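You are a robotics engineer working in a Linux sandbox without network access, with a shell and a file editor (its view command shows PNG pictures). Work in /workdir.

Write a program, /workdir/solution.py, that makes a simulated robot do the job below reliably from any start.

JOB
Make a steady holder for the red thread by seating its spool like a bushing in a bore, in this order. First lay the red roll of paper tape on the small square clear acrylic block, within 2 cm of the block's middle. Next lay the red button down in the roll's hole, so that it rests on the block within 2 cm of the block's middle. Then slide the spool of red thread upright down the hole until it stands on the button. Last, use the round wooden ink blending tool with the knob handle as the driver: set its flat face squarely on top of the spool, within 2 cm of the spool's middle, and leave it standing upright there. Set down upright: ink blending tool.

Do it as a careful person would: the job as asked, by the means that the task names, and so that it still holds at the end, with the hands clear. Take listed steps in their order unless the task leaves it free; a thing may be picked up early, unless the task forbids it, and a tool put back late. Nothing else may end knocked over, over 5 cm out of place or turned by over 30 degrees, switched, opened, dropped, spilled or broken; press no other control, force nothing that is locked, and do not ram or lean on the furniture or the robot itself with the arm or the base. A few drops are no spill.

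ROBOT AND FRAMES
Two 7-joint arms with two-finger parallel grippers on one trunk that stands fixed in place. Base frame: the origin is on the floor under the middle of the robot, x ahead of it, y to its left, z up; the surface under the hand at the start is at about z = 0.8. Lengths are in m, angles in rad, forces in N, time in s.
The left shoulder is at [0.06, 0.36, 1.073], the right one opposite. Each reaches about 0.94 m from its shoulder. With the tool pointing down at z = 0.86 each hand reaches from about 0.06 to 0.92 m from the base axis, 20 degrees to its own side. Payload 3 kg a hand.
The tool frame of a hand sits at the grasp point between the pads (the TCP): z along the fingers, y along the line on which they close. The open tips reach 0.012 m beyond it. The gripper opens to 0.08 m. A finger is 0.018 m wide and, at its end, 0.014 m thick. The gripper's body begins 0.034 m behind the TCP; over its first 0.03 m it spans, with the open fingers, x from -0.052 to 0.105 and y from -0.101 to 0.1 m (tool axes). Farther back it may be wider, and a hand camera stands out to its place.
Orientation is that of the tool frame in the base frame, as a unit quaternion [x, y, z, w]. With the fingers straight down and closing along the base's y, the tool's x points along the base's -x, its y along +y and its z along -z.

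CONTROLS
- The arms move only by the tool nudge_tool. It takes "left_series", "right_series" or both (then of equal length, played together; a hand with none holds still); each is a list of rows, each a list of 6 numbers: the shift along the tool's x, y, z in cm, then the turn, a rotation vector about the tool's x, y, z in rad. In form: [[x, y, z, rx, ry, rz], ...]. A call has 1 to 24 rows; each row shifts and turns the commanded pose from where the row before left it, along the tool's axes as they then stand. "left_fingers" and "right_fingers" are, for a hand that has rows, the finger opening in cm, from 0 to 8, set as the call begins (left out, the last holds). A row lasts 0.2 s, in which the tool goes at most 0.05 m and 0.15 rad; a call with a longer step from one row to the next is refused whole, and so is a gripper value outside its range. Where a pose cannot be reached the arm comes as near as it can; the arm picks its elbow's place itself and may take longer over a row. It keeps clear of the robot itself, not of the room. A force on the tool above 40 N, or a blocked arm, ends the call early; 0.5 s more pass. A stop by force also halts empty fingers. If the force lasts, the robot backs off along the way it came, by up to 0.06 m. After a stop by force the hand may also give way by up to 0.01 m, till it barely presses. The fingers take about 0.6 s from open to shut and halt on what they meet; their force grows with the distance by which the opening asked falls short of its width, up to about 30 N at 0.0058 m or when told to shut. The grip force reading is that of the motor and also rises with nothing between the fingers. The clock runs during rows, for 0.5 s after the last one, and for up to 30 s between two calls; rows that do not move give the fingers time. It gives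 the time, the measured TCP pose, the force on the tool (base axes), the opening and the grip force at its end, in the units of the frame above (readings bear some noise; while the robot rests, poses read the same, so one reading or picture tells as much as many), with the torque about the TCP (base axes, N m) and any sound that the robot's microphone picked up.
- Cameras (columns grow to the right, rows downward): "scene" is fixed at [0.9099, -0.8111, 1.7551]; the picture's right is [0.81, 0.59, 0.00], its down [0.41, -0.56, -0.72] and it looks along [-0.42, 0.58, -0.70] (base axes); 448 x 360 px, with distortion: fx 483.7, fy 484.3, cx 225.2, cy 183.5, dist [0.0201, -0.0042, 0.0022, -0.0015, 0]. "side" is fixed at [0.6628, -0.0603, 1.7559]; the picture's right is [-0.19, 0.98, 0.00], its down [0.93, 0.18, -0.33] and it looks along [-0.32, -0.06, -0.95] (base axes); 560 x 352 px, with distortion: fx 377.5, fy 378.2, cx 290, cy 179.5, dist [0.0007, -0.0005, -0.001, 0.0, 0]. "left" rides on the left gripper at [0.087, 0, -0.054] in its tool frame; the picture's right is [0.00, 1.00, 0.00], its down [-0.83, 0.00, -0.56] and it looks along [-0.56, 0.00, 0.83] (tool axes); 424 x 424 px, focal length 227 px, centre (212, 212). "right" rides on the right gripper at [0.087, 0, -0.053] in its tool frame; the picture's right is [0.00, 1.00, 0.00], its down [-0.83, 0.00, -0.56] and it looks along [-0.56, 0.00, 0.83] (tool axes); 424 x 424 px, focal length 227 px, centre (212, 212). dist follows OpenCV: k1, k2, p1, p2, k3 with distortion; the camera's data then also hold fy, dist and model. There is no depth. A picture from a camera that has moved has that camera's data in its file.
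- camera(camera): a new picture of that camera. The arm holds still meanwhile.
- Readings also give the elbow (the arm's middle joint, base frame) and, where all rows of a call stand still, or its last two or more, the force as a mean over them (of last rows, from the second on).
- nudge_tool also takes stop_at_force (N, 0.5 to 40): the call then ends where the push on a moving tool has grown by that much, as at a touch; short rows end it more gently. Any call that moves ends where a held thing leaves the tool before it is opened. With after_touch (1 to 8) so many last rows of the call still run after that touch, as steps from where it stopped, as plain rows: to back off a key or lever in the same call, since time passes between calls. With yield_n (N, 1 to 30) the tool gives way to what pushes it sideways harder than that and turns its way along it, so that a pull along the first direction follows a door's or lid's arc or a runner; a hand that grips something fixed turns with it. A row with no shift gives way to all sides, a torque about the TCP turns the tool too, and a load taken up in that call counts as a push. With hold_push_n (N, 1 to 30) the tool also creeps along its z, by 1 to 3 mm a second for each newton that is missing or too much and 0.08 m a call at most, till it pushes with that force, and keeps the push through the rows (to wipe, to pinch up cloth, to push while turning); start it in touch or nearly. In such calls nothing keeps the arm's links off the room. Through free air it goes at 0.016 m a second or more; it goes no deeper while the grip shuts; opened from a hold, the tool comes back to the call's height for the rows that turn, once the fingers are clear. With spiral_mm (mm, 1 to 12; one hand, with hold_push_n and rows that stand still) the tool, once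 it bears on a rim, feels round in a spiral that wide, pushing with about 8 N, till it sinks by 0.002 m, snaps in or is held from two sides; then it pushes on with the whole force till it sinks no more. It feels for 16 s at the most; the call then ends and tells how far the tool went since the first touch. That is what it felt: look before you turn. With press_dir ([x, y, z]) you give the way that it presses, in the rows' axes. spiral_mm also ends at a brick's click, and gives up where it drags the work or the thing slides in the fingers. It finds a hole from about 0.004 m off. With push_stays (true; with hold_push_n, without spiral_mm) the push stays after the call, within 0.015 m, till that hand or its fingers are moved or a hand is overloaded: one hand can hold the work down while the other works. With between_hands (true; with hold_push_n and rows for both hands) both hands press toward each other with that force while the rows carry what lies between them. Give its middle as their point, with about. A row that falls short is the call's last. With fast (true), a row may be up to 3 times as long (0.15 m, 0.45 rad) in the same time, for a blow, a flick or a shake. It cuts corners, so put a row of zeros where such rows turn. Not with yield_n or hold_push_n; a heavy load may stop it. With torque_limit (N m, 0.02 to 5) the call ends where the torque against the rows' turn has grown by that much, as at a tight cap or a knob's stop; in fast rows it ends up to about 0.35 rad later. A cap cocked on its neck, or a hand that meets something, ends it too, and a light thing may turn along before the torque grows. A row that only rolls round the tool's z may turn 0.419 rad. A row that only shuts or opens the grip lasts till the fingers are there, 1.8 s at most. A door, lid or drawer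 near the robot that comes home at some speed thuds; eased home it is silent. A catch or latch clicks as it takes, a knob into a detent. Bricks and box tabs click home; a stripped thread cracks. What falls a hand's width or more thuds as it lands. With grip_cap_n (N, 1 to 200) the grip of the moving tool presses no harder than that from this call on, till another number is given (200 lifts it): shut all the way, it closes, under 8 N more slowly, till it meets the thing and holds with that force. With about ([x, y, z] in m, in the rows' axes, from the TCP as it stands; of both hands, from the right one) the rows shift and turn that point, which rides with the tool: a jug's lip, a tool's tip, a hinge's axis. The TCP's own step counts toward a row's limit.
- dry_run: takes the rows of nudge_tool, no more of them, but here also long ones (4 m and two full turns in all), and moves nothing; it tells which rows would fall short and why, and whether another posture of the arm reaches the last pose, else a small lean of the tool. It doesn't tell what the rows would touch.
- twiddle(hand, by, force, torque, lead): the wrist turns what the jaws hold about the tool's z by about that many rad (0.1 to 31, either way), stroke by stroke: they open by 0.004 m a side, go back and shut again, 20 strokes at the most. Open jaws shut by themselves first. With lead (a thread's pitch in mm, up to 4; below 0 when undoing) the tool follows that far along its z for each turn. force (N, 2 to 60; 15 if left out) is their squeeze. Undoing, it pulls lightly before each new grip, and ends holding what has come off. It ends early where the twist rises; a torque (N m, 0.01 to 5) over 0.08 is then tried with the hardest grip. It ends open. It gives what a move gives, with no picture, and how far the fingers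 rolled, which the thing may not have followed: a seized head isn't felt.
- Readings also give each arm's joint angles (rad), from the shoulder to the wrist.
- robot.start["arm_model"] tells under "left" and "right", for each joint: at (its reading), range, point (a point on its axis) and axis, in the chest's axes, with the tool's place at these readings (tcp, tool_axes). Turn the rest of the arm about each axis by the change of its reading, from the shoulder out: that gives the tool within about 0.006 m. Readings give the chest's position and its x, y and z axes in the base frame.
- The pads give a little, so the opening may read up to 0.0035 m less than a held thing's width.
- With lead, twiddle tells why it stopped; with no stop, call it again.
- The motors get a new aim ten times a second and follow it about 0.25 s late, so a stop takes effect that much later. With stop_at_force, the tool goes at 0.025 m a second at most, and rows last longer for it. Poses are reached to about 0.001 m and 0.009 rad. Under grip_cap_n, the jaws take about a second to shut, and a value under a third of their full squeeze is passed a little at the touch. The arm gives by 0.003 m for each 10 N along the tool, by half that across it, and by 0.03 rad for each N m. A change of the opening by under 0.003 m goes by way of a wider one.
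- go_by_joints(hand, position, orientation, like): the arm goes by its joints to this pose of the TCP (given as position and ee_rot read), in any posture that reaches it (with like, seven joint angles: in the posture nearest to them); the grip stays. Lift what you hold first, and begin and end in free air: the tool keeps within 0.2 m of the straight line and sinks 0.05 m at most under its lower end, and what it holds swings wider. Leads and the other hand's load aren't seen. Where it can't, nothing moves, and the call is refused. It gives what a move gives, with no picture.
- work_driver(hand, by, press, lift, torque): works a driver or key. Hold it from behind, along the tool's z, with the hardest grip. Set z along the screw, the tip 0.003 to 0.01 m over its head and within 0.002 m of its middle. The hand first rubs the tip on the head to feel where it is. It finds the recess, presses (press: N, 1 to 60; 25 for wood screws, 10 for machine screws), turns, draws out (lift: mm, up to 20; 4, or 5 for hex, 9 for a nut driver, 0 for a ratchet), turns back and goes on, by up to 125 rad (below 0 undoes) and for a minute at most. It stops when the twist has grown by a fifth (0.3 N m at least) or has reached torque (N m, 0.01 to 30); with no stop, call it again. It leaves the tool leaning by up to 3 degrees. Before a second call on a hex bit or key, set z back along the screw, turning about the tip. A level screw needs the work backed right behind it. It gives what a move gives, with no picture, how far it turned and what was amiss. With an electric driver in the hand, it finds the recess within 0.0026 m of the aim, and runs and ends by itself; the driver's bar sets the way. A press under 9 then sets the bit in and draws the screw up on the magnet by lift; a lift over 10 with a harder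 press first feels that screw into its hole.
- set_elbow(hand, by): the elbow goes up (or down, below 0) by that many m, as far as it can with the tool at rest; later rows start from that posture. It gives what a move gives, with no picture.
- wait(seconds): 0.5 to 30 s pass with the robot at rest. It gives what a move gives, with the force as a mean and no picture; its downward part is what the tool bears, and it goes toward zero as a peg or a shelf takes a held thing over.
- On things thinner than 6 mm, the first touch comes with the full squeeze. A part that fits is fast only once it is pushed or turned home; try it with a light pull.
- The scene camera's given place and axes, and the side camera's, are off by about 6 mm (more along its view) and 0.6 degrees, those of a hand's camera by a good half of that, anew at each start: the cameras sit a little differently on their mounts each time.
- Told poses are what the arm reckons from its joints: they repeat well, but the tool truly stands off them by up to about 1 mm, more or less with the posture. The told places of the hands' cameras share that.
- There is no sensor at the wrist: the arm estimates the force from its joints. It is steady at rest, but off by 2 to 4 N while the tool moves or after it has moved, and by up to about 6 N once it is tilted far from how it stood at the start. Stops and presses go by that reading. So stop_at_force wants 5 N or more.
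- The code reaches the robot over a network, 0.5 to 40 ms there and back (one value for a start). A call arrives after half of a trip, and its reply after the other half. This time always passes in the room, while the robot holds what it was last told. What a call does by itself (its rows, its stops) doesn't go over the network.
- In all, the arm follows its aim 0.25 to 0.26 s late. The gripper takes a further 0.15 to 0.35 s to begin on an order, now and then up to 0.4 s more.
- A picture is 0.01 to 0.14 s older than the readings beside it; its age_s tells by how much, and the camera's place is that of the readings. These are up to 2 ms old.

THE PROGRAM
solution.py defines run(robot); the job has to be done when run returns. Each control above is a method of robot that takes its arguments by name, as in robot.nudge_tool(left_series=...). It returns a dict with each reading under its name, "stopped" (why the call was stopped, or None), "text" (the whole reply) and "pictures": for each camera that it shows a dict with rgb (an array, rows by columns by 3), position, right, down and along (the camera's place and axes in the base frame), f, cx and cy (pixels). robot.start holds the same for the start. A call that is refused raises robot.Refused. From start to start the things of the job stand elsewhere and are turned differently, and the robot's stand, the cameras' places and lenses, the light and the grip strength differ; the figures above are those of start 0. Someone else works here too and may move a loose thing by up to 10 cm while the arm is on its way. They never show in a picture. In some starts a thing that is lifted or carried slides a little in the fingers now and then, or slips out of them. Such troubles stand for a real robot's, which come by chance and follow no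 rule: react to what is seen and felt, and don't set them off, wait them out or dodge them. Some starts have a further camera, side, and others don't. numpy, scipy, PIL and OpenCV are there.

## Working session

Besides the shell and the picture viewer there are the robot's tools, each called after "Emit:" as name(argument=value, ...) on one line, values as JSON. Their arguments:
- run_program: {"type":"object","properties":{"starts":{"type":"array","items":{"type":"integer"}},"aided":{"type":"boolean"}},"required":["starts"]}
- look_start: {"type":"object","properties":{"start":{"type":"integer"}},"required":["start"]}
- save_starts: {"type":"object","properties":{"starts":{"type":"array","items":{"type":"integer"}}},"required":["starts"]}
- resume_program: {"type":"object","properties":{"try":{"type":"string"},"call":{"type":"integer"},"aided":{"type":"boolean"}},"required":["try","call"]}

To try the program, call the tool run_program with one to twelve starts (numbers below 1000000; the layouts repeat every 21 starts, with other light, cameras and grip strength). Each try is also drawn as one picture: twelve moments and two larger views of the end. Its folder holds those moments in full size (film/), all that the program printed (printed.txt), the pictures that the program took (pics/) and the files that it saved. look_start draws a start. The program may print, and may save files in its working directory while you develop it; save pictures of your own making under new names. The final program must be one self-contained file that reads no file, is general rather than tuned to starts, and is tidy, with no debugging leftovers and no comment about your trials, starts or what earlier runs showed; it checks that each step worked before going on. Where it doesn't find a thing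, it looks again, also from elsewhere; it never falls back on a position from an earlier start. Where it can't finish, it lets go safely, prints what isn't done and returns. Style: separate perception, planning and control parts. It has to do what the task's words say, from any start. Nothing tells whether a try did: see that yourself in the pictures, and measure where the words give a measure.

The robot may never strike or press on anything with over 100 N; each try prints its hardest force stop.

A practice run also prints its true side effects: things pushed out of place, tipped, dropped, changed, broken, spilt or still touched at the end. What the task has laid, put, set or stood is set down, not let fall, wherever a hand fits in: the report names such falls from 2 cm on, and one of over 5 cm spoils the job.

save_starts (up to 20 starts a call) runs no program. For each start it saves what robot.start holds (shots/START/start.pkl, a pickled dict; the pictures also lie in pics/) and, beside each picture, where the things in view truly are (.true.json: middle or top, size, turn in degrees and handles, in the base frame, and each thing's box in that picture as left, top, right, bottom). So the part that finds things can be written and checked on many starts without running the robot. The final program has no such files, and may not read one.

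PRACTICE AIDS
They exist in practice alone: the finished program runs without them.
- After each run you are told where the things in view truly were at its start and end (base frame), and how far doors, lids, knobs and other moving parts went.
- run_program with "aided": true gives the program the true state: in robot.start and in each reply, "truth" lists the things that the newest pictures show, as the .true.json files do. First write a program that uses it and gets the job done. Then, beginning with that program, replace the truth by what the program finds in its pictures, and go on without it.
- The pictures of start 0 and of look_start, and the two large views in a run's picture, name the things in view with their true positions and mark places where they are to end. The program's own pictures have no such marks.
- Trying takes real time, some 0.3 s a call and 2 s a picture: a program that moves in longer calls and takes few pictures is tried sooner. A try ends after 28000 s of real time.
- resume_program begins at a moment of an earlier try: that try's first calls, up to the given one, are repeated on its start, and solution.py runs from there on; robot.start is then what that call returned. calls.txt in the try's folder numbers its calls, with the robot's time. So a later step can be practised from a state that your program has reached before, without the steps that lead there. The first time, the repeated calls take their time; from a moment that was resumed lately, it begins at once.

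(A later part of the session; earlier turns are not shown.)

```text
F30 a0 x6.0 | 4.6 -1.0 42.0 | F 4 0 30 | r -2,-1 y-78 t0 sp t0 x1.0 v0 h-0.5 w 0.0
F30 a0 x7.6 | 5.3 -0.9 42.0 | F -2 -3 27 | r -1,-1 y-78 t1 sp t1 x-0.4 v0 h-0.4 w 0.0
F30 a0 x9.2 | 5.9 -1.0 41.8 | F -4 -4 29 | r -1,-1 y-78 t1 sp t1 x-0.4 v0 h-0.4 w 0.0
F30 a0 x10.8 | 7.7 -1.0 41.9 | F -8 -2 29 | r -0,-0 y-78 t2 sp t2 x0.2 v0 h-0.4 w 0.0
F30 a0 x12.4 | 9.9 -0.9 42.1 | F -8 -3 31 | r 2,-0 y-78 t2 sp t2 x0.2 v0 h-0.4 w 0.0
F30 a0 x14.0 | 12.1 -0.5 42.3 | F -10 -3 28 | r 4,-0 y-78 t2 sp t3 x-0.1 v0 h-0.4 w 0.0
F30 a0 x15.6 | 14.4 -0.2 42.1 | F -8 -3 33 | r 6,0 y-78 t2 sp t3 x0.9 v0 h-0.4 w 0.0
F30 a0 x17.2 | 16.8 -0.2 42.3 | F -9 -1 28 | r 9,0 y-78 t2 sp t3 x-0.1 v0 h-0.4 w 0.0
F30 a0 x18.8 | 18.8 0.1 42.3 | F -9 -2 31 | r 11,1 y-78 t2 sp t2 x0.2 v0 h-0.4 w 0.0
F30 a0 x20.4 | 20.5 0.2 42.3 | F -10 -3 29 | r 12,1 y-78 t2 sp t2 x1.2 v0 h-0.4 w 0.0
F30 a0 x22.0 | 21.8 0.2 41.9 | F -9 -4 32 | r 14,1 y-78 t2 sp t2 x0.2 v0 h-0.4 w 0.0
F30 a0 x23.6 | 24.0 0.3 42.1 | F -9 -1 28 | r 16,1 y-78 t2 sp t2 x0.4 v-1 h-0.4 w 0.0
F30 a0 x25.2 | 25.5 -0.0 42.0 | F -10 -1 30 | r 18,0 y-78 t2 sp t2 x0.2 v0 h-0.4 w 0.0
F30 a0 x26.8 | 26.8 -0.4 42.2 | F -9 -1 30 | r 19,1 y-78 t2 sp t2 x0.2 v0 h-0.4 w 0.0
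F30 a0 x28.4 | 28.6 0.1 42.2 | F -7 -1 29 | r 21,1 y-78 t2 sp t2 x0.2 v0 h-0.4 w 0.0
F30 a0 x30.0 | 29.9 -0.2 41.9 | F -9 -2 31 | r 22,1 y-78 t2 sp t2 x0.4 v-1 h-0.4 w 0.0
released | 30.6 -1.4 81.8 | F 1 -1 0 | r 24,0 y-78 t0 sp t0 x0.0 v0 h-0.5 w 44.6

start 21: the program ran to its end; ended at 84 s after 51 calls; force stops 0; side effects: none; picture: runs/062_start21/film.png
truly, at the start (base frame, m): red paper tape roll middle [0.353, -0.225, 0.807], turned -166.0 degrees; small acrylic block middle [0.662, -0.058, 0.809], turned -75.0 degrees; button middle [0.532, -0.38, 0.802], turned 92.0 degrees; thread spool middle [0.443, 0.155, 0.821], turned 37.0 degrees; ink blending tool middle [0.366, 0.137, 0.832], turned 111.0 degrees; button middle [0.505, -0.25, 0.802], turned -90.0 degrees; large acrylic block middle [0.605, 0.225, 0.806], turned -82.0 degrees; teal sparkle pen middle [0.577, -0.415, 0.806], turned 92.0 degrees; silver sparkle pen middle [0.614, -0.418, 0.806], turned 95.0 degrees; white background card middle [0.62, 0.35, 0.8], turned -94.0 degrees; gold sparkle pen middle [0.651, -0.422, 0.806], turned 98.0 degrees; glue nozzle middle [0.545, -0.45, 0.812], turned -90.0 degrees; fine-tip glue bottle middle [0.505, -0.45, 0.812], turned -90.0 degrees; wax picker middle [0.685, -0.397, 0.804], turned -3.0 degrees; cream note card middle [0.705, 0.225, 0.8], turned -87.0 degrees; teal pen cap middle [0.579, -0.47, 0.806], turned 92.0 degrees
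truly, at the end (base frame, m): red paper tape roll middle [0.331, -0.218, 0.807], turned -166.0 degrees; small acrylic block middle [0.662, -0.058, 0.809], turned -75.0 degrees; button middle [0.532, -0.38, 0.802], turned 92.0 degrees; thread spool middle [0.331, -0.218, 0.836], turned 52.0 degrees; ink blending tool middle [0.366, 0.137, 0.832], turned 111.0 degrees; button middle [0.505, -0.25, 0.802], turned -90.0 degrees; fine-tip glue bottle middle [0.505, -0.45, 0.812], turned -90.0 degrees; teal sparkle pen middle [0.577, -0.415, 0.806], turned 92.0 degrees; glue nozzle middle [0.545, -0.45, 0.812], turned -90.0 degrees; silver sparkle pen middle [0.614, -0.418, 0.806], turned 95.0 degrees; teal pen cap middle [0.579, -0.47, 0.806], turned 92.0 degrees; gold sparkle pen middle [0.651, -0.422, 0.806], turned 98.0 degrees; art brush middle [0.565, 0.57, 0.805], turned -88.0 degrees; medium silver snowflake middle [0.677, -0.048, 0.804], turned -88.0 degrees; silver pen cap middle [0.619, -0.474, 0.806], turned 95.0 degrees; wax picker middle [0.685, -0.397, 0.804], turned -3.0 degrees
rock [ 1.8e+01 -7.0e-04]
roll | | F 1 1 -1 | r -0,-0 y-166 t0 w 52.4
w 0.0269 load [0.0002 0.0001 0.041 ]
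land | -0.8 -1.3 0.2 | F 1 -1 0 | r -0,-0 y-166 t0 sp t0 x-0.6 v-1 h0.5 w 26.9
released | -0.6 -0.8 39.7 | F 1 1 -3 | r -0,-0 y-166 t0 sp t4 x-1.5 v0 h-0.4 w 43.7
touch | 5.6 -0.3 42.7 | F 1 1 0 | r -0,-0 y-166 t0 sp t4 x-1.5 v0 h-0.4 w 0.0
F12 a0 x6.0 | 5.4 -0.9 42.4 | F 1 0 5 | r -0,-0 y-166 t0 sp t3 x-1.1 v0 h-0.4 w 0.0
F20 a0 x6.0 | 5.1 -1.3 42.1 | F 0 -2 14 | r -0,-0 y-166 t0 sp t3 x-0.7 v-1 h-0.4 w 0.0
F26 a0 x6.0 | 4.9 -1.7 41.9 | F 0 -2 23 | r -0,-0 y-166 t0 sp t2 x-0.4 v-1 h-0.4 w 0.0
F30 a0 x6.0 | 4.7 -1.8 42.0 | F 2 -2 28 | r -0,-0 y-166 t0 sp t2 x-1.3 v-1 h-0.4 w 0.0
F30 a0 x6.0 | 4.8 -1.7 42.0 | F 2 1 28 | r -0,-0 y-166 t0 sp t2 x-1.3 v-1 h-0.4 w 0.0
F30 a0 x7.6 | 5.4 -1.5 41.6 | F -1 1 30 | r -0,-0 y-166 t0 sp t3 x-0.7 v-1 h-0.4 w 0.0
F30 a0 x9.2 | 7.0 -1.1 41.7 | F -5 -1 26 | r 1,-1 y-166 t1 sp t4 x-1.5 v0 h-0.4 w 0.0
F30 a0 x10.8 | 8.1 -1.4 41.8 | F -7 -1 32 | r 2,-0 y-166 t1 sp t4 x-1.1 v-1 h-0.4 w 0.0
F30 a0 x12.4 | 10.6 -0.9 42.1 | F -7 -3 32 | r 3,-1 y-166 t2 sp t5 x-0.9 v0 h-0.4 w 0.0
F30 a0 x14.0 | 13.4 -0.7 41.9 | F -9 -5 30 | r 5,-0 y-166 t2 sp t5 x-0.6 v-1 h-0.4 w 0.0
F30 a0 x15.6 | 15.4 -0.4 42.3 | F -9 -4 31 | r 7,1 y-166 t2 sp t5 x-0.6 v-1 h-0.4 w 0.0
F30 a0 x17.2 | 17.1 -0.4 42.1 | F -7 -3 29 | r 9,0 y-166 t2 sp t5 x-0.6 v-1 h-0.4 w 0.0
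F30 a0 x18.8 | 19.2 -0.1 42.4 | F -8 -3 30 | r 11,1 y-166 t2 sp t6 x-0.9 v-1 h-0.3 w 0.0
F30 a0 x20.4 | 19.6 0.1 42.1 | F -7 -2 30 | r 12,2 y-166 t2 sp t5 x-0.6 v-1 h-0.4 w 0.0
F30 a0 x22.0 | 22.1 0.3 42.2 | F -10 -4 30 | r 14,1 y-166 t2 sp t5 x-0.6 v-1 h-0.4 w 0.0
F30 a0 x23.6 | 23.7 0.1 42.3 | F -8 -2 31 | r 15,2 y-166 t2 sp t5 x-0.6 v-1 h-0.4 w 0.0
F30 a0 x25.2 | 25.8 0.4 42.5 | F -9 -4 32 | r 17,2 y-166 t2 sp t6 x-0.9 v-1 h-0.3 w 0.0
F30 a0 x26.8 | 27.4 0.4 42.2 | F -8 -3 30 | r 18,2 y-166 t2 sp t6 x-0.9 v-1 h-0.3 w 0.0
F30 a0 x28.4 | 28.9 0.4 42.5 | F -6 -2 29 | r 20,2 y-166 t2 sp t6 x-0.9 v-1 h-0.3 w 0.0
F30 a0 x30.0 | 30.1 0.0 42.4 | F -7 -1 32 | r 22,1 y-166 t2 sp t5 x-0.6 v-1 h-0.4 w 0.0
released | 31.1 -0.4 82.7 | F 1 -2 -2 | r 23,2 y-166 t0 sp t4 x-1.5 v0 h-0.4 w 44.2

start 24: the program ran to its end; ended at 55 s after 27 calls; force stops 0; side effects: none; picture: runs/062_start24/film.png
truly, at the start (base frame, m): red paper tape roll middle [0.476, -0.167, 0.807], turned -82.0 degrees; small acrylic block middle [0.712, -0.008, 0.809], turned -75.0 degrees; button middle [0.416, -0.197, 0.802], turned 38.0 degrees; thread spool middle [0.588, 0.353, 0.821], turned -23.0 degrees; ink blending tool middle [0.462, 0.05, 0.832], turned -61.0 degrees; teal sparkle pen middle [0.627, -0.364, 0.806], turned 92.0 degrees; button middle [0.555, -0.2, 0.802], turned -90.0 degrees; silver sparkle pen middle [0.664, -0.368, 0.806], turned 95.0 degrees; gold sparkle pen middle [0.701, -0.372, 0.806], turned 98.0 degrees; wax picker middle [0.735, -0.347, 0.804], turned -3.0 degrees; glue nozzle middle [0.595, -0.4, 0.812], turned -90.0 degrees; large acrylic block middle [0.655, 0.275, 0.806], turned -82.0 degrees; fine-tip glue bottle middle [0.555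, -0.4, 0.812], turned -90.0 degrees; teal pen cap middle [0.629, -0.42, 0.806], turned 92.0 degrees; silver pen cap middle [0.669, -0.424, 0.806], turned 95.0 degrees; gold pen cap middle [0.708, -0.427, 0.806], turned 98.0 degrees
truly, at the end (base frame, m): red paper tape roll middle [0.475, -0.166, 0.807], turned -81.0 degrees; small acrylic block middle [0.712, -0.008, 0.809], turned -75.0 degrees; button middle [0.416, -0.197, 0.802], turned 38.0 degrees; thread spool middle [0.473, -0.166, 0.836], turned -108.0 degrees; ink blending tool middle [0.462, 0.05, 0.832], turned -61.0 degrees; button middle [0.555, -0.2, 0.802], turned -90.0 degrees; teal sparkle pen middle [0.627, -0.364, 0.806], turned 92.0 degrees; fine-tip glue bottle middle [0.555, -0.4, 0.812], turned -90.0 degrees; glue nozzle middle [0.595, -0.4, 0.812], turned -90.0 degrees; silver sparkle pen middle [0.664, -0.368, 0.806], turned 95.0 degrees; gold sparkle pen middle [0.701, -0.372, 0.806], turned 98.0 degrees; teal pen cap middle [0.629, -0.42, 0.806], turned 92.0 degrees; medium silver snowflake middle [0.727, 0.003, 0.804], turned -88.0 degrees; wax picker middle [0.735, -0.347, 0.804], turned -3.0 degrees; silver pen cap middle [0.669, -0.424, 0.806], turned 95.0 degrees; white card panel middle [0.768, -0.005, 0.804], turned -129.0 degrees
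truly, parts that move: star punch button slides from 0 (shut) to 8 (open) mm: -0 at the start, -0 to -0 on the way, -0 at the end
fall [ 0.      0.1745 -0.0005]
roll | | F 2 1 0 | r -0,-1 y-82 t0 w 52.1
w 0.0268 load [-0.0003 -0.0001  0.0416]
land | -0.5 0.3 0.4 | F 2 -1 1 | r -0,-1 y-82 t0 sp t9 x-0.2 v1 h-0.2 w 26.8
F10 a10 x-0.5 | -0.7 0.6 0.1 | F 2 -2 5 | r -0,-1 y-82 t1 sp t10 x-0.6 v1 h-0.1 w 26.8
F12 a10 x-0.5 | -1.0 0.6 -0.5 | F 3 -1 9 | r 1,-1 y-82 t0 sp t10 x-2.6 v1 h-1.1 w 26.8
released | -0.3 0.3 39.6 | F 3 -1 -2 | r 1,-1 y-81 t0 sp t10 x-1.7 v-0 h-0.1 w 43.8

start 30: the program ran to its end; ended at 49 s after 24 calls; force stops 0; side effects: spool red tipped; picture: runs/062_start30/film.png
truly, at the start (base frame, m): red paper tape roll middle [0.386, -0.15, 0.807], turned 68.0 degrees; small acrylic block middle [0.612, -0.108, 0.809], turned -75.0 degrees; button middle [0.475, -0.349, 0.802], turned -122.0 degrees; thread spool middle [0.399, 0.083, 0.821], turned 161.0 degrees; ink blending tool middle [0.316, 0.11, 0.832], turned -61.0 degrees; large acrylic block middle [0.555, 0.175, 0.806], turned -82.0 degrees; cream note card middle [0.655, 0.175, 0.8], turned -87.0 degrees; button middle [0.455, -0.3, 0.802], turned -90.0 degrees; white background card middle [0.57, 0.3, 0.8], turned -94.0 degrees; blue ink pad lid middle [0.755, 0.175, 0.812], turned -95.0 degrees; noel stamp middle [0.735, 0.27, 0.813], turned -100.0 degrees; silver sparkle pen middle [0.564, -0.468, 0.806], turned 95.0 degrees; teal sparkle pen middle [0.527, -0.464, 0.806], turned 92.0 degrees; wax picker middle [0.635, -0.447, 0.804], turned -3.0 degrees; blue ink pad middle [0.755, 0.175, 0.807], turned -95.0 degrees; gold sparkle pen middle [0.601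, -0.472, 0.806], turned 98.0 degrees
truly, at the end (base frame, m): red paper tape roll middle [0.385, -0.149, 0.807], turned 68.0 degrees; small acrylic block middle [0.612, -0.108, 0.809], turned -75.0 degrees; button middle [0.475, -0.349, 0.802], turned -122.0 degrees; thread spool middle [0.362, -0.136, 0.821], turned -70.0 degrees; ink blending tool middle [0.316, 0.11, 0.832], turned -61.0 degrees; button middle [0.455, -0.3, 0.802], turned -90.0 degrees; medium silver snowflake middle [0.627, -0.097, 0.804], turned -88.0 degrees; white card panel middle [0.668, -0.105, 0.804], turned -129.0 degrees; grid paper pad middle [0.674, -0.111, 0.802], turned -90.0 degrees; small silver snowflake middle [0.669, -0.067, 0.804], turned -67.0 degrees; large silver snowflake middle [0.684, -0.134, 0.804], turned -33.0 degrees; teal sparkle pen middle [0.527, -0.464, 0.806], turned 92.0 degrees; fine-tip glue bottle middle [0.455, -0.5, 0.812], turned -90.0 degrees; silver sparkle pen middle [0.564, -0.468, 0.806], turned 95.0 degrees; large acrylic block middle [0.555, 0.175, 0.806], turned -82.0 degrees; art brush middle [0.515, 0.52, 0.805], turned -88.0 degrees
fall [ 0.      0.4189 -0.0005]
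roll | | F 2 -1 -1 | r -0,0 y68 t0 w 52.2
w 0.0266 load [-0.0007 -0.0001  0.0407]
land | 0.2 -0.5 -1.2 | F 1 -1 -1 | r 1,-0 y68 t0 sp t27 x-3.4 v0 h-0.1 w 26.6
F10 a24 x-0.5 | 0.2 -0.5 -1.5 | F 3 -1 7 | r 1,-0 y68 t0 sp t27 x-3.4 v0 h-0.1 w 26.2
F12 a24 x-0.5 | 1.0 -0.8 -2.6 | F 7 3 16 | r 0,-1 y68 t0 sp t30 x-3.5 v1 h-0.6 w 26.2
released | 1.7 -0.6 37.7 | F 2 -1 -1 | r 1,-0 y68 t0 sp t114 x6.6 v-3 h14.7 w 44.4
```

```bash
cd /workdir; ls; ls dev dev/src_v5 src; wc -l src/* dev/src_v5/*; cat dev/lab.py; cat dev/f1.py; cat dev/y.sh dev/build.sh
```

```text
__pycache__
dev
pics
runs
shots
solution.py
src
start0
dev:
a.png
b.png
base.py
brief.sh
build.sh
cam.py
cands.json
cands.py
clean.py
collect.py
crop.py
data.py
e1.py
e10.py
e11.py
e12.py
e13.py
e14.py
e15.py
e16.py
e17.py
e18.py
e19.py
e2.py
e20.py
e21.py
e22.py
e23.py
e24.py
e3.py
e4.py
e5.py
e6.py
e60.py
e61.py
e7.py
e70.py
e71.py
e72.py
e73.py
e74.py
e75.py
e76.py
e77.py
e78.py
e79.py
e8.py
e80.py
e9.py
ed.py
f1.py
harness.py
ins.py
lab.py
lib.py
m0.png
m3.png
mont.py
r.txt
s.png
s.txt
sc.png
sd.png
seat.sh
sheet.png
sheet.py
short.sh
showlog.py
solution_v3.py
solution_v4.py
solution_v5.py
sp.py
src_v1
src_v2
src_v5
t.txt
t1.py
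t10.py
t11.py
t12.py
t13.py
t14.py
t15.py
t16.py
t17.py
t18.py
t2.py
t20.py
t21.py
t22.py
t23.py
t3.py
t4.py
t5.py
t50.py
t51.py
t52.py
t53.py
t54.py
t55.py
t56.py
t6.py
t7.py
t70.py
t8.py
t9.py
tile.py
x.sh
y.sh

dev/src_v5:
00_head.py
10_things.py
20_perception.py
30_planning.py
40_control.py
50_bench.py
60_job.py
90_debug.py

src:
00_head.py
10_things.py
20_perception.py
30_planning.py
40_control.py
50_bench.py
55_fitter.py
60_job.py
90_debug.py
    49 src/00_head.py
   174 src/10_things.py
   496 src/20_perception.py
   364 src/30_planning.py
   213 src/40_control.py
   320 src/50_bench.py
   165 src/55_fitter.py
   215 src/60_job.py
   112 src/90_debug.py
    49 dev/src_v5/00_head.py
   148 dev/src_v5/10_things.py
   481 dev/src_v5/20_perception.py
   328 dev/src_v5/30_planning.py
   164 dev/src_v5/40_control.py
   320 dev/src_v5/50_bench.py
   222 dev/src_v5/60_job.py
   101 dev/src_v5/90_debug.py
  3921 total
def thing(tr,name): return next((t for t in tr or [] if t['name'].split()[-1]==name),None)
class Lab:
    def __init__(s,robot):
        s.n,(_,side,r,sp)=min(CANDS.items(),key=lambda kv:np.abs(np.array(kv[1][0])-robot.start['pictures']['scene']['position']).sum())
        s.robot=robot; s.arm=Arm(robot,side); s.r=np.array(r); s.sp=np.array(sp)
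        o=Arm(robot,'left' if side=='right' else 'right'); o.play(o.reach.path(o.aim,parking_pose(o.side),FAST_STEP))
    def over(s,name,c,turn,z,opening):
        arm=s.arm
        for _ in range(3):
            arm.travel(Pose(at_height(c,z),arm.reach.heading(c,turn)),0.9,opening)
            t=thing(arm.readings['truth'],name) or thing(s.robot.camera(camera=arm.side)['truth'],name)
            if t is None or gap(t['centre'],c)<0.003: return c,t
            c=np.array(t['centre'])
        return c,t
    def exact(s,pose,opening=None):
        s.arm.move(pose,opening=opening); s.arm.settle(pose.position,within=0.3*MM)
    def centre_roll(s,off):
        arm=s.arm; c,t=s.over('roll',s.r,0.8,0.9,0.052)
        want=arm.reach.heading(c,2.35); flats=np.radians(t['yaw']+18+off)+FACET*np.arange(-20,20); s.d=d=min(flats,key=lambda f:abs(f-want)); s.u=level(d); s.v=np.cross(UP,s.u)
        arm.move(Pose(at_height(c,0.85),d-arm.reach.spin*np.pi/2),Pose(at_height(c,0.819),d-arm.reach.spin*np.pi/2)); arm.set_opening(0); a=arm.tcp@s.u; arm.set_opening(0.052)
        arm.move(Pose(at_height(c,0.819),d)); arm.set_opening(0); b=arm.tcp@s.v; arm.set_opening(0.052)
        s.hole=a*s.u+b*s.v+0.815*UP; arm.move(arm.aim.at_least(0.9)); s.rep('roll')
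    def take_spool(s,h,along=False):
        arm=s.arm; c,t=s.over('spool',s.sp,0.0,0.9,0.044); h0=arm.aim.heading
        arm.move(Pose(at_height(c,0.841),h0)); arm.set_opening(0); y=arm.axes[:,1]; a=arm.tcp@y; arm.set_opening(0.044)
        arm.move(Pose(at_height(c,0.8+h),h0+arm.reach.spin*np.pi/2)); arm.set_opening(0); x=arm.axes[:,0]
        foot=at_height(arm.tcp,0.8); foot=foot+y*(a-foot@y); arm.take(Body(SPOOL,foot)); print('w',arm.opening,'load',arm.load.foot.round(4))
        s.load=arm.load; arm.load=None
        s.head=s.d-(arm.reach.spin*np.pi/2 if along else 0)
        arm.move(arm.aim.moved(0.07*UP)); arm.move(s.pose(0,0.02,0).moved(0.03*UP))
    def pose(s,x,h,a,t=0):
        p=Pose(s.hole,s.head).turned(s.v*a); return replace(p,position=s.hole+x*s.u+t*s.v+h*UP-p.axes@s.load.foot)
    def foot(s):
        f=s.arm.tcp+s.arm.axes@s.load.foot-s.hole; return np.array([f@s.u,f@s.v,f[2]])
    def land(s,x,a):
        arm=s.arm; s.exact(s.pose(x,0.0138*np.sin(a)+0.004,a)); arm.lower(arm.tcp[2]-0.004,0.02,1.2*MM); s.rep('land'); s.a=a
        b=arm.aim.position+arm.aim.axes@s.load.foot-s.hole; s.b=np.array([b@s.u,b@s.v,b[2]]); s.x=x
    def step(s,F,a,x):
        arm=s.arm; f=s.foot(); s.b[0]+=0.4*(s.x-f[0])+x-s.x; s.x=x; s.b[1]+=0.4*(0-f[1]); s.b[2]-=np.clip((F-arm.force[2])/2600,-0.003,0.003)
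        g=s.pose(s.b[0],s.b[2],a,s.b[1]); st=arm.play(arm.reach.path(arm.aim,g,0.001)+[g]*2); s.rep(f'F{F} a{np.degrees(a):.0f} x{x*1000:.1f}'+(' STOP' if st else ''))
        if st: s.b=s.foot()
    def unload(s,a):
        arm=s.arm; f=s.foot(); g=s.pose(f[0],f[2]+0.0005,a,f[1]); arm.play(arm.reach.path(arm.aim,g,0.003)+[g]*2); s.b=s.foot()
    def state(s):
        tr=s.arm.readings['truth']; r,p=thing(tr,'roll'),thing(tr,'spool'); s.depth=0; s.tilt=0
        if not r: return 'unseen'
        o=(np.array(r['centre'])-s.hole)*1000; out=f"r {o@s.u:.0f},{o@s.v:.0f} y{r['yaw']:.0f} t{r['tilt']}"
        if p and gap(p['centre'],r['centre'])<0.05:
            d=(np.array(p['centre'])-r['centre'])*1000; a=np.radians(p['tilt']); s.tilt=p['tilt']; s.depth=-(p['centre'][2]*1000-21.45*np.cos(a)-815)
            out+=f" sp t{p['tilt']} x{d@s.u-21.45*np.sin(a):.1f} v{d@s.v:.0f} h{-s.depth:.1f}"
        return out
    def rep(s,tag):
        F=s.arm.force; print(tag,'|',*( (s.foot()*1000).round(1) if hasattr(s,'load') else ()),'| F',round(F@s.u),round(F@s.v),round(F[2]),'|',s.state(),'w',round(s.arm.opening*1000,1))
    def release(s):
        s.arm.set_opening(0.044); s.arm.move(s.arm.aim.moved(0.04*UP)); s.rep('released')
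    def finger(s,x,top):
        s.load=Body(SPOOL,np.array([0,0,FINGERTIP])); s.head=s.d; arm=s.arm
        arm.move(s.pose(x,top+0.02,0),opening=0.0); s.exact(s.pose(x,top+0.004,0)); arm.lower(arm.tcp[2]-0.004,0.006,1.2*MM); s.rep('touch')
        b=arm.aim.position+arm.aim.axes@s.load.foot-s.hole; s.b=np.array([b@s.u,b@s.v,b[2]]); s.x=x
R=np.radians
def inhand(L,off,h,along,a,a2):
    L.centre_roll(off); L.take_spool(h,along); x=-0.0006*np.sin(a)/0.5
    L.land(x,a)
    for F in (12,18,24,30,33,33):
        L.step(F,a,x)
        if L.tilt>np.degrees(a)+14 or L.depth>3.5: break
    else:
        for dx in (0.001,0.002,0,-0.001,-0.002,0):
            L.step(32,a,x+dx)
            if L.depth>3.5: break
        else:
            for aa in np.linspace(a,a2,6)[1:]: L.step(32,aa,x)
            a=a2
    L.unload(a); L.release()
def rock(L,off,x0):
    L.centre_roll(off); L.take_spool(0.041); L.land(x0,0); L.release(); L.finger(0.006,0.0429)
    for F in (12,20,26,30,30): L.step(F,0,0.006)
    for k in range(1,16):
        L.step(30,0,0.006+0.0016*k)
        if L.tilt>33 or L.depth>3.5: break
    L.unload(0); L.release()
def fall(L,off,a,x):
    L.centre_roll(off); L.take_spool(0.041); L.land(x,a); L.step(10,a,x); L.step(12,a,x); L.unload(a); L.release()
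def run(robot):
    L=Lab(robot)
    f,*a={0:(inhand,0,0.026,False,R(30),R(15)),3:(inhand,18,0.026,False,R(30),R(15)),9:(inhand,0,0.026,False,R(20),R(34)),11:(inhand,0,0.026,True,R(32),R(45)),
     12:(inhand,0,0.041,False,R(15),R(28)),13:(inhand,18,0.041,False,R(15),R(28)),14:(rock,0,0),17:(rock,0,-0.0007),19:(rock,18,0),21:(rock,18,-0.0007),24:(fall,0,R(10),-0.0005),30:(fall,0,R(24),-0.0005)}[L.n]
    print(f.__name__,np.round(a,4)); f(L,*a)
#!/bin/bash
cd /workdir; cat src/[0-4]*.py dev/cands.py dev/lab.py dev/$1 > solution.py; python3 -m py_compile solution.py
#!/bin/bash
cd /workdir/src
if [ "$1" = final ]; then cat [0-8]*.py > ../solution.py; else cat [0-9]*.py $1 > ../solution.py; fi
python3 -m py_compile ../solution.py && wc -l ../solution.py
```

```bash
cd /workdir; cat dev/src_v5/00_head.py dev/src_v5/10_things.py dev/src_v5/40_control.py dev/src_v5/60_job.py
```

```text
"""Build a thread holder: tape roll on the acrylic block, button in its hole, spool, blending tool.

Parts: the things (known shapes), perception (pictures to places), planning (places to hand poses),
control (hand poses to robot calls) and the job (the steps, their checks and their retries).
Lengths are in m, angles in rad and forces in N, all in the base frame unless said otherwise.
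"""
from contextlib import suppress
from dataclasses import dataclass, field, replace
from functools import cached_property
from itertools import chain, product

import cv2
import numpy as np
from scipy.optimize import least_squares
from scipy.spatial.transform import Rotation

MM = 0.001
AXES = np.eye(3)
UP = AXES[2]
TABLE_Z = 0.8
WORK_AREA = ((0.15, 1.0), (-0.6, 0.6))  # x and y limits within which things are looked for


class Trouble(Exception):
    """A step cannot be finished."""


class OutOfReach(Trouble):
    """An arm has come only near to the pose to which it was to go."""

    def __init__(self, side, pose):
        super().__init__(f"the {side} arm cannot reach {pose.position.round(3)}")
        self.side, self.pose = side, pose


class Slipped(Trouble):
    """A load has left the fingers; body is where it would have been had it stayed."""

    def __init__(self, body):
        super().__init__(f"the {body.shape.name} slipped out of the fingers")
        self.body = body


class Misplaced(Trouble):
    """A thing is not where its step was to leave it."""

    def __init__(self, shape, complaint):
        super().__init__(f"the {shape.name} {complaint}")
        self.shape = shape


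# =====================================================================================
# The things
# =====================================================================================

# Colours as (green / red, blue / red, brightness against the table).
TABLE = (0.87, 0.70, 1.0)
TAPE = (0.41, 0.44, 1.05)
TAPE_SIDE = (0.48, 0.45, 0.62)
CARDBOARD = (0.76, 0.58, 0.8)
HOLLOW = (0.84, 0.68, 0.48)
RED = (0.33, 0.28, 0.8)
WHITE = (0.99, 0.99, 1.3)
WOOD = (0.80, 0.57, 1.0)
FOAM = (0.91, 0.81, 0.6)


@dataclass(frozen=True)
class Shape:
    """A solid of revolution.

    The outline runs from the middle of the foot out, up and in to the middle of the top. Each
    entry is a point (radius, height) in mm and the colour of the band that leads to it.
    """
    name: str
    outline: tuple
    grip_height: float  # of the TCP over the foot
    grip_width: float   # what the gripper reads when it holds the thing there
    least_score: float  # a match below this is not the thing
    droop: float = None  # of its axis when it lies on its side; None if it does not tip over

    @property
    def tall(self):
        return self.droop is not None

    @property
    def radius(self):
        return MM * max(radius for radius, _, _ in self.outline)

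    @property
    def height(self):
        return MM * max(height for _, height, _ in self.outline)


ROLL = Shape("tape roll", (
    (0, 0, None), (13.4, 0, HOLLOW), (15.5, 0, CARDBOARD), (20.8, 0, TAPE), (20.8, 15, TAPE_SIDE),
    (15.5, 15, TAPE), (13.4, 15, CARDBOARD), (0, 15, HOLLOW)),
    grip_height=18 * MM, grip_width=40 * MM, least_score=0.72)
BUTTON = Shape("red button", (
    (0, 0, None), (10.2, 0, RED), (10.2, 3, RED), (0, 3, RED)),
    grip_height=13.8 * MM, grip_width=20.5 * MM, least_score=0.72)
SPOOL = Shape("thread spool", (
    (0, 0, None), (2.7, 0, HOLLOW), (13.8, 0, WHITE), (13.8, 4.3, WHITE), (12, 6.7, WHITE), (12, 35.9, RED),
    (13.8, 38.3, WHITE), (13.8, 42.6, WHITE), (2.7, 42.6, WHITE), (0, 42.6, HOLLOW)),
    grip_height=41 * MM, grip_width=27 * MM, least_score=0.72, droop=0.0)
TOOL = Shape("blending tool", (
    (0, 0, None), (15.8, 0, FOAM), (15.8, 9.4, FOAM), (15.5, 13.5, WOOD), (6, 16.5, WOOD), (5.2, 27, WOOD),
    (7.6, 39.5, WOOD), (10.3, 50.5, WOOD), (8.5, 61.5, WOOD), (3, 65, WOOD), (0, 65, WOOD)),
    grip_height=54 * MM, grip_width=19 * MM, least_score=0.6, droop=0.15)

SHAPES = (ROLL, BUTTON, SPOOL, TOOL)  # as they are stacked
BLOCK_SIDE = 48 * MM
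BLOCK_HEIGHT = 10 * MM
CIRCLE = np.array([(np.cos(angle), np.sin(angle)) for angle in np.radians(np.arange(0, 360, 9))])


@dataclass(frozen=True)
class Body:
    """A shape somewhere: the middle of its foot and the way from there to its top."""
    shape: Shape
    foot: np.ndarray
    axis: np.ndarray = field(default_factory=UP.copy)
    score: float = 0.0  # how well it matched the picture in which it was found

    def point(self, height):
        return self.foot + height * self.axis

    def ring(self, radius, height):
        """Points on a circle round the axis."""
        return self.point(height) + radius * CIRCLE @ self.across

    @property
    def across(self):
        """Two unit vectors square to the axis."""
        return np.linalg.svd(self.axis[None])[2][1:]

    @property
    def middle(self):
        return self.point(self.shape.height / 2)

    @property
    def top(self):
        return self.point(self.shape.height)

    @property
    def tilt(self):
        """The rotation vector that takes the vertical to its axis."""
        sideways = np.cross(UP, self.axis)
        size = np.linalg.norm(sideways)
        return sideways * np.arctan2(size, self.axis[2]) / max(size, 1e-9)

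    @property
    def slant(self):
        return float(np.linalg.norm(self.tilt))

    @property
    def lying(self):
        return self.slant > 0.8

    @property
    def ground(self):
        """The height of its lowest point."""
        spread = np.hypot(*self.axis[:2])
        return min(self.point(MM * height)[2] - MM * radius * spread for radius, height, _ in self.shape.outline)

    def moved(self, shift):
        return replace(self, foot=self.foot + shift)

    def turned(self, turn):
        """Turned round its middle by a rotation vector."""
        axis = Rotation.from_rotvec(turn).apply(self.axis)
        return replace(self, foot=self.middle - axis * self.shape.height / 2, axis=axis)


def resting(shape, lying):
    """The ways in which a shape may rest on the table, with its middle over the origin."""
    if not lying:
        return [Body(shape, TABLE_Z * UP)]
    if not shape.tall:
        return []
    body = Body(shape, np.zeros(3), np.array([np.cos(shape.droop), 0.0, -np.sin(shape.droop)]))
    body = body.moved(at_height(-body.middle, TABLE_Z - body.ground))
    return [body.turned(angle * UP) for angle in np.radians(np.arange(0, 360 if shape.droop else 180, 30))]


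def gap(a, b):
    """Level distance between two points."""
    return float(np.hypot(a[0] - b[0], a[1] - b[1]))


def level(angle):
    """The level unit vector of a compass angle."""
    return np.array([np.cos(angle), np.sin(angle), 0.0])


def at_height(point, z):
    return np.array([point[0], point[1], z])


# =====================================================================================
# Control
# =====================================================================================

FAST_STEP = 45 * MM   # per row of 0.2 s
CARRY_STEP = 16 * MM
TOUCH_FORCE = 6.0
WIDE_OPEN = 80 * MM
MOST_ROWS = 24
MOST_ROLL = 1.8    # of the third joint
DWELL_ROWS = 3     # for the arm to come to rest
SETTLE_GAIN = 0.7  # each stop scatters a little, so an error is not taken out in full


def row(start, end):
    """The step from one pose to the next as the robot takes it: in the tool's axes, in cm and rad."""
    turn = Rotation.from_matrix(start.axes.T @ end.axes).as_rotvec()
    return [*map(float, 100 * (end.position - start.position) @ start.axes), *map(float, turn)]


class Arm:
    """One arm with its gripper and camera. It keeps track of the pose that it was last told."""

    def __init__(self, robot, side):
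        self.robot, self.side = robot, side
        self.readings = start = robot.start
        model = start["arm_model"][side]
        shoulder = np.array(start["chest position"]) + np.array(model["point"][1]) @ np.array(start["chest axes"])
        self.reach = Reach(shoulder, float(np.sign(np.dot(model["axis"][6], model["tool_axes"][2]))))
        self.aim = Pose(self.tcp, 0.0)
        self.adopt_pose()
        self.camera = Camera(start["pictures"][side], self.tcp, self.axes)
        self.load = None  # the held body, in the tool frame

    @property
    def tcp(self):
        return np.array(self.readings[self.side + "_position"])

    @property
    def axes(self):
        return Rotation.from_quat(self.readings[self.side + "_ee_rot"]).as_matrix()

    @property
    def opening(self):
        return self.readings[self.side + "_width"]

    @property
    def wound_up(self):
        """Whether the upper arm has rolled so far that the arm can no longer follow everywhere."""
        return abs(self.readings[self.side + "_joint angles"][2]) > MOST_ROLL

    @property
    def carried(self):
        """The held body in the base frame, as a list of one or none."""
        if self.load is None:
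            return []
        return [replace(self.load, foot=self.tcp + self.axes @ self.load.foot, axis=self.axes @ self.load.axis)]

    def take(self, body):
        self.load = replace(body, foot=(body.foot - self.tcp) @ self.axes, axis=body.axis @ self.axes)

    def adopt_pose(self):
        """Take the measured pose as the aim, as the robot does when it is stopped."""
        self.aim = replace(self.aim, position=self.tcp).facing(self.axes)

    def play(self, poses, opening=None, **options):
        """Go through the poses, one a row; gives the reason if the robot stopped early."""
        for first in range(0, len(poses), MOST_ROWS):
            part = poses[first:first + MOST_ROWS]
            orders = {self.side + "_series": [row(*pair) for pair in zip([self.aim, *part], part)]}
            if opening is not None:
                orders[self.side + "_fingers"] = float(np.clip(100 * opening, 0, 8))
            try:
                self.readings = self.robot.nudge_tool(**orders, **options)
            except self.robot.Refused as refusal:
                raise Trouble(f"the robot refused a move ({refusal})") from refusal
            self.aim = part[-1]
            if self.readings["stopped"]:
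                self.adopt_pose()
                return self.readings["stopped"]
        return None

    def move(self, *waypoints, opening=None):
        """Go through poses in free air."""
        goal = waypoints[-1]
        for _ in range(3):
            step = FAST_STEP if self.load is None else CARRY_STEP
            legs = zip([self.aim, *waypoints], waypoints)
            poses = [pose for start, end in legs for pose in self.reach.path(start, end, step)]
            stopped = self.play(poses + [goal] * DWELL_ROWS, opening)
            turn = Rotation.from_matrix(goal.axes.T @ self.axes).magnitude()
            if not stopped and np.linalg.norm(self.tcp - goal.position) < 4 * MM and turn < 0.025:
                return self.check_load()
            self.adopt_pose()
            self.check_load()
            if stopped:
                raise Trouble(f"the {self.side} arm was stopped ({stopped})")
            waypoints = [goal]
        raise OutOfReach(self.side, goal)

    def travel(self, goal, height, opening=None):
        """Go to a pose by way of a safe height of the TCP."""
        if self.aim.position[2] < height - 2 * MM:
            self.move(self.aim.at_least(height))
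        self.move(goal.at_least(height), opening=opening)
        if goal.position[2] < height:
            self.move(goal)

    def unwind(self):
        """Take up the posture nearest to that of the start, with the hand coming back to where it is."""
        with suppress(self.robot.Refused):
            self.readings = self.robot.go_by_joints(hand=self.side, position=self.tcp.tolist(),
                                                    orientation=list(self.readings[self.side + "_ee_rot"]),
                                                    like=list(self.robot.start[self.side + "_joint angles"]))
            self.adopt_pose()

    def settle(self, position, local=np.zeros(3), within=0.4 * MM):
        """Take out the last level error of a point that is fixed in the tool frame."""
        for _ in range(4):
            error = at_height(position - self.tcp - self.axes @ local, 0.0)
            if np.linalg.norm(error) < within:
                break
            self.play([self.aim.moved(SETTLE_GAIN * error)] * (1 + DWELL_ROWS))

    def lower(self, height, beyond, step):
        """Go straight down to a height of the TCP and at most beyond it; True if a touch stopped the hand.

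        The force reading is rough, so a touch that comes early counts only if it comes twice.
        """
        while True:
            start, before = self.aim, self.tcp[2]
            goal = start.moved((height - beyond - before) * UP)
            stopped = self.play(self.reach.path(start, goal, step), stop_at_force=TOUCH_FORCE)
            if stopped and "on the row's line" in stopped:
                self.aim = replace(start, position=at_height(start.position, self.tcp[2]))
            self.check_load()
            if not stopped or self.tcp[2] < height + 1.5 * MM or self.tcp[2] > before - 1 * MM:
                return bool(stopped)

    def touch_down(self, height):
        """Lower the load till it stands, which it should with the TCP at about a height."""
        if not self.lower(height, beyond=20 * MM, step=1.2 * MM):
            raise Trouble(f"nothing was under the {self.load.shape.name}")

    def hop(self, shift):
        """Lift the load off what it stands on and set it down again a little aside."""
        height, lifted = self.tcp[2], self.aim.moved(2.5 * MM * UP)
        self.play([lifted] * 2 + [lifted.moved(shift)] * DWELL_ROWS)
        self.touch_down(height)

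    def set_opening(self, opening):
        """Move the fingers; False if a force on the hand stopped them."""
        return not self.play([self.aim], opening)

    def check_load(self):
        if self.load is not None and self.opening < self.load.shape.grip_width - 12 * MM:
            body, self.load = self.carried[0], None
            raise Slipped(body)

    def look(self):
        picture = self.robot.camera(camera=self.side)["pictures"][self.side]
        return View(np.asarray(picture["rgb"]), self.camera, self.tcp, self.axes, self.opening, self.carried)


# =====================================================================================
# The job
# =====================================================================================

MOST_TROUBLES = 14
MOST_CORRECTIONS = 12
CENTRED = 0.45 * MM      # how far the spool may be off the middle of the hole by the arm's reckoning
SEEN_CENTRED = 0.9 * MM  # and by a picture
ON_PLACE = 12 * MM       # how far a thing may be off the middle of what it stands on


@dataclass(frozen=True)
class Step:
    """act brings a thing to its place; check raises Misplaced unless it is there."""
    shape: Shape
    words: str
    act: callable
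    check: callable


class Job:
    """The four steps, and what to do when one of them goes wrong."""

    def __init__(self, robot):
        self.bench = Bench(robot)
        self.steps = (Step(ROLL, "lay the tape roll on the block", self.lay_roll, self.check_roll),
                      Step(BUTTON, "lay the red button in the roll's hole", self.lay_button, self.check_button),
                      Step(SPOOL, "slide the spool into the roll's hole", self.seat_spool, self.check_spool),
                      Step(TOOL, "stand the blending tool on the spool", self.stand_tool, self.check_tool))
        self.acted = 0    # how many steps have been carried out
        self.checked = 0  # how many of them have been seen to hold
        self.spool_gap = None  # between the spool's foot and the button

    # ----- shared by the steps -----

    def placed(self, shape):
        """A thing that an earlier step has placed."""
        if shape not in self.bench.things:
            raise Misplaced(shape, "has gone from its place")
        return self.bench.things[shape]

    def make_room(self, shape):
        """Set aside what belongs above a thing but is already on or beside the block."""
        bench = self.bench
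        for later in reversed(SHAPES[SHAPES.index(shape) + 1:]):
            body = bench.things.get(later)
            if body is not None and gap(body.foot, bench.block) < BLOCK_SIDE and bench.confirm(body)[0] is not None:
                bench.set_aside(later)

    def views_of(self, arm, place, point):
        """Views of the point to which a load is to go, taken one by one as they are needed."""
        for pose in aiming_vantages(arm.reach, point, place, arm.load, self.bench.others(arm.load.shape)):
            yield self.bench.look_from(arm, pose)

    def fetch_for(self, shape, support_shape):
        """Bring a thing beside its support and see that again; gives the arm, its pose there and the support."""
        bench = self.bench
        self.make_room(shape)
        arm, place = bench.fetch(shape, self.placed(support_shape).top)
        known, base = self.placed(support_shape), [self.placed(ROLL)] if support_shape is SPOOL else []
        for view in self.views_of(arm, place, known.top):
            support = fit(view, known, 10, bench.others(support_shape), base)
            if support.score >= support_shape.least_score:
                bench.note(support)
                return arm, place, support
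        raise Misplaced(support_shape, "is no longer in its place")

    def inspect(self, shape, foot):
        """Measure a thing that should stand on a point; gives it and the views."""
        body, views = self.bench.confirm(self.bench.things.get(shape, Body(shape, foot)))
        if body is None:
            raise Misplaced(shape, "does not stand where it was set")
        if gap(body.foot, foot) > ON_PLACE or body.slant > 2 * UPRIGHT:
            raise Misplaced(shape, "is off its place")
        return body, views

    # ----- the steps -----

    def lay_roll(self):
        bench = self.bench
        block = bench.find_block()
        self.make_room(ROLL)
        arm, place = bench.fetch(ROLL, block)
        views = self.views_of(arm, place, block)
        if not any(found.score > 0.6 for view in views for found in search_blocks(view, block, 15 * MM)):
            raise Trouble("the block is no longer in its place")
        bench.release(arm, bench.set_down(arm, place, block))

    def check_roll(self):
        roll = self.inspect(ROLL, self.bench.block)[0]
        if abs(roll.foot[2] - self.bench.block[2]) > 6 * MM:
            raise Misplaced(ROLL, "does not have the block under it")

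    def lay_button(self):
        """The fingers do not fit into the hole, so the button is let go with their tips at its rim."""
        arm, place, roll = self.fetch_for(BUTTON, ROLL)
        over_tips = tip_depth(place.lean) + (place.axes @ arm.load.foot)[2]
        self.bench.bring(arm, place, roll.top + UP * (over_tips + 1.5 * MM))
        self.bench.let_go(arm, BUTTON)

    def check_button(self):
        """The button is glossy, so a highlight may hide its colour in any one view."""
        bench = self.bench
        roll = self.placed(ROLL)
        arm = bench.arm_to_see(roll.top, exactly=True)
        pose = overhead_vantage(arm.reach, roll.top, arm.aim.heading, bench.safe_height(arm))
        views = (bench.look_from(arm, pose.moved(aside * pose.axes[:, 1])) for aside in (0.0, 25 * MM, -25 * MM))
        button = Body(BUTTON, roll.foot, score=1.0)
        if not any(button_in_hole(view, fit(view, roll, others=[button])) for view in views):
            bench.lose(button)
            raise Misplaced(BUTTON, "does not lie flat in the roll's hole")
        bench.note(button)

    def seat_spool(self):
        """Lower the spool as far as it goes without force, and anew while it is off the middle."""
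        bench = self.bench
        arm, place, roll = self.fetch_for(SPOOL, ROLL)
        bench.set_down(arm, place, roll.top)
        for _ in range(MOST_CORRECTIONS):
            if arm.carried[0].foot[2] < roll.top[2] - 8 * MM:
                break
            if gap(arm.carried[0].foot, roll.top) < CENTRED:
                seen, spool = fit_landed(arm.look(), roll, bench.others(ROLL))
                if gap(spool.foot, seen.top) < SEEN_CENTRED and spool.slant < 2 * UPRIGHT:
                    break
                arm.take(spool.moved(roll.foot - seen.foot))
                if spool.slant >= 2 * UPRIGHT:
                    place = squared(place, arm.load)
                    bench.set_down(arm, place, roll.top, 4 * MM)
                    continue
            arm.hop(SETTLE_GAIN * at_height(roll.top - arm.carried[0].foot, 0.0))
        if gap(arm.carried[0].foot, roll.top) > SEEN_CENTRED:
            raise Trouble("the spool could not be centred on the roll's hole")
        bench.release(arm, arm.carried[0])

    def check_spool(self):
        bench = self.bench
        spool, views = self.inspect(SPOOL, self.placed(ROLL).top)
        roll, spool = fit_stack(views, self.placed(ROLL), spool)
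        bench.note(roll)
        bench.note(spool)
        if gap(spool.foot, roll.foot) > 1.2 * MM or spool.slant > UPRIGHT:
            raise Misplaced(SPOOL, "does not stand upright in the middle of the roll's hole")
        self.spool_gap = spool.foot[2] - roll.foot[2] - BUTTON.height - 2 * CONTACT_GAP

    def stand_tool(self):
        arm, place, spool = self.fetch_for(TOOL, SPOOL)
        self.bench.release(arm, self.bench.set_down(arm, place, spool.top))

    def check_tool(self):
        top = self.placed(SPOOL).top
        try:
            tool = self.inspect(TOOL, top)[0]
        except Misplaced:
            self.check_spool()  # it may have tipped under the tool
            raise
        if abs(tool.foot[2] - top[2]) > 5 * MM:
            raise Misplaced(TOOL, "does not have the spool under it")

    # ----- running them -----

    def go_on(self):
        while self.checked < len(self.steps):
            step = self.steps[self.checked]
            if self.acted == self.checked:
                step.act()
                self.acted += 1
            step.check()
            self.checked += 1

    def take_stock(self, trouble):
        """A step whose check has failed is done again; one that is only in doubt is checked again."""
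        if isinstance(trouble, OutOfReach):
            self.bench.reaches[trouble.side].setbacks.append(trouble.pose)
        if isinstance(trouble, Slipped):
            self.bench.lose(trouble.body)
        if isinstance(trouble, Misplaced):
            index = SHAPES.index(trouble.shape)
            if index == self.checked:
                self.acted = index
            self.checked = index

    def work(self):
        for _ in range(MOST_TROUBLES):
            try:
                self.bench.put_back()
                if not self.bench.surveys:
                    self.bench.survey(0, (ROLL, SPOOL, TOOL, BUTTON), block=True)
                return self.go_on()
            except Trouble as trouble:
                print("Trouble:", trouble)
                self.take_stock(trouble)

    def withdraw(self):
        """Set down whatever is still held and take both hands clear."""
        for action in (self.bench.put_back, self.bench.park):
            try:
                action()
            except Trouble as trouble:
                print("Trouble:", trouble)

    def report(self):
        missing = [step.words for step in self.steps[self.checked:]]
        if self.checked > 2 and self.spool_gap > 3 * MM:
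            missing.insert(0, f"the spool does not stand on the button: it stopped in the roll's hole "
                              f"about {self.spool_gap / MM:.0f} mm above it and was not forced")
        for words in missing:
            print("Not done:", words)
        if not missing:
            print("The thread holder is built.")


def run(robot):
    job = Job(robot)
    try:
        job.work()
    except Exception as error:  # whatever went wrong, the hands have to let go and clear
        print("Giving up:", repr(error))
    job.withdraw()
    job.report()
```

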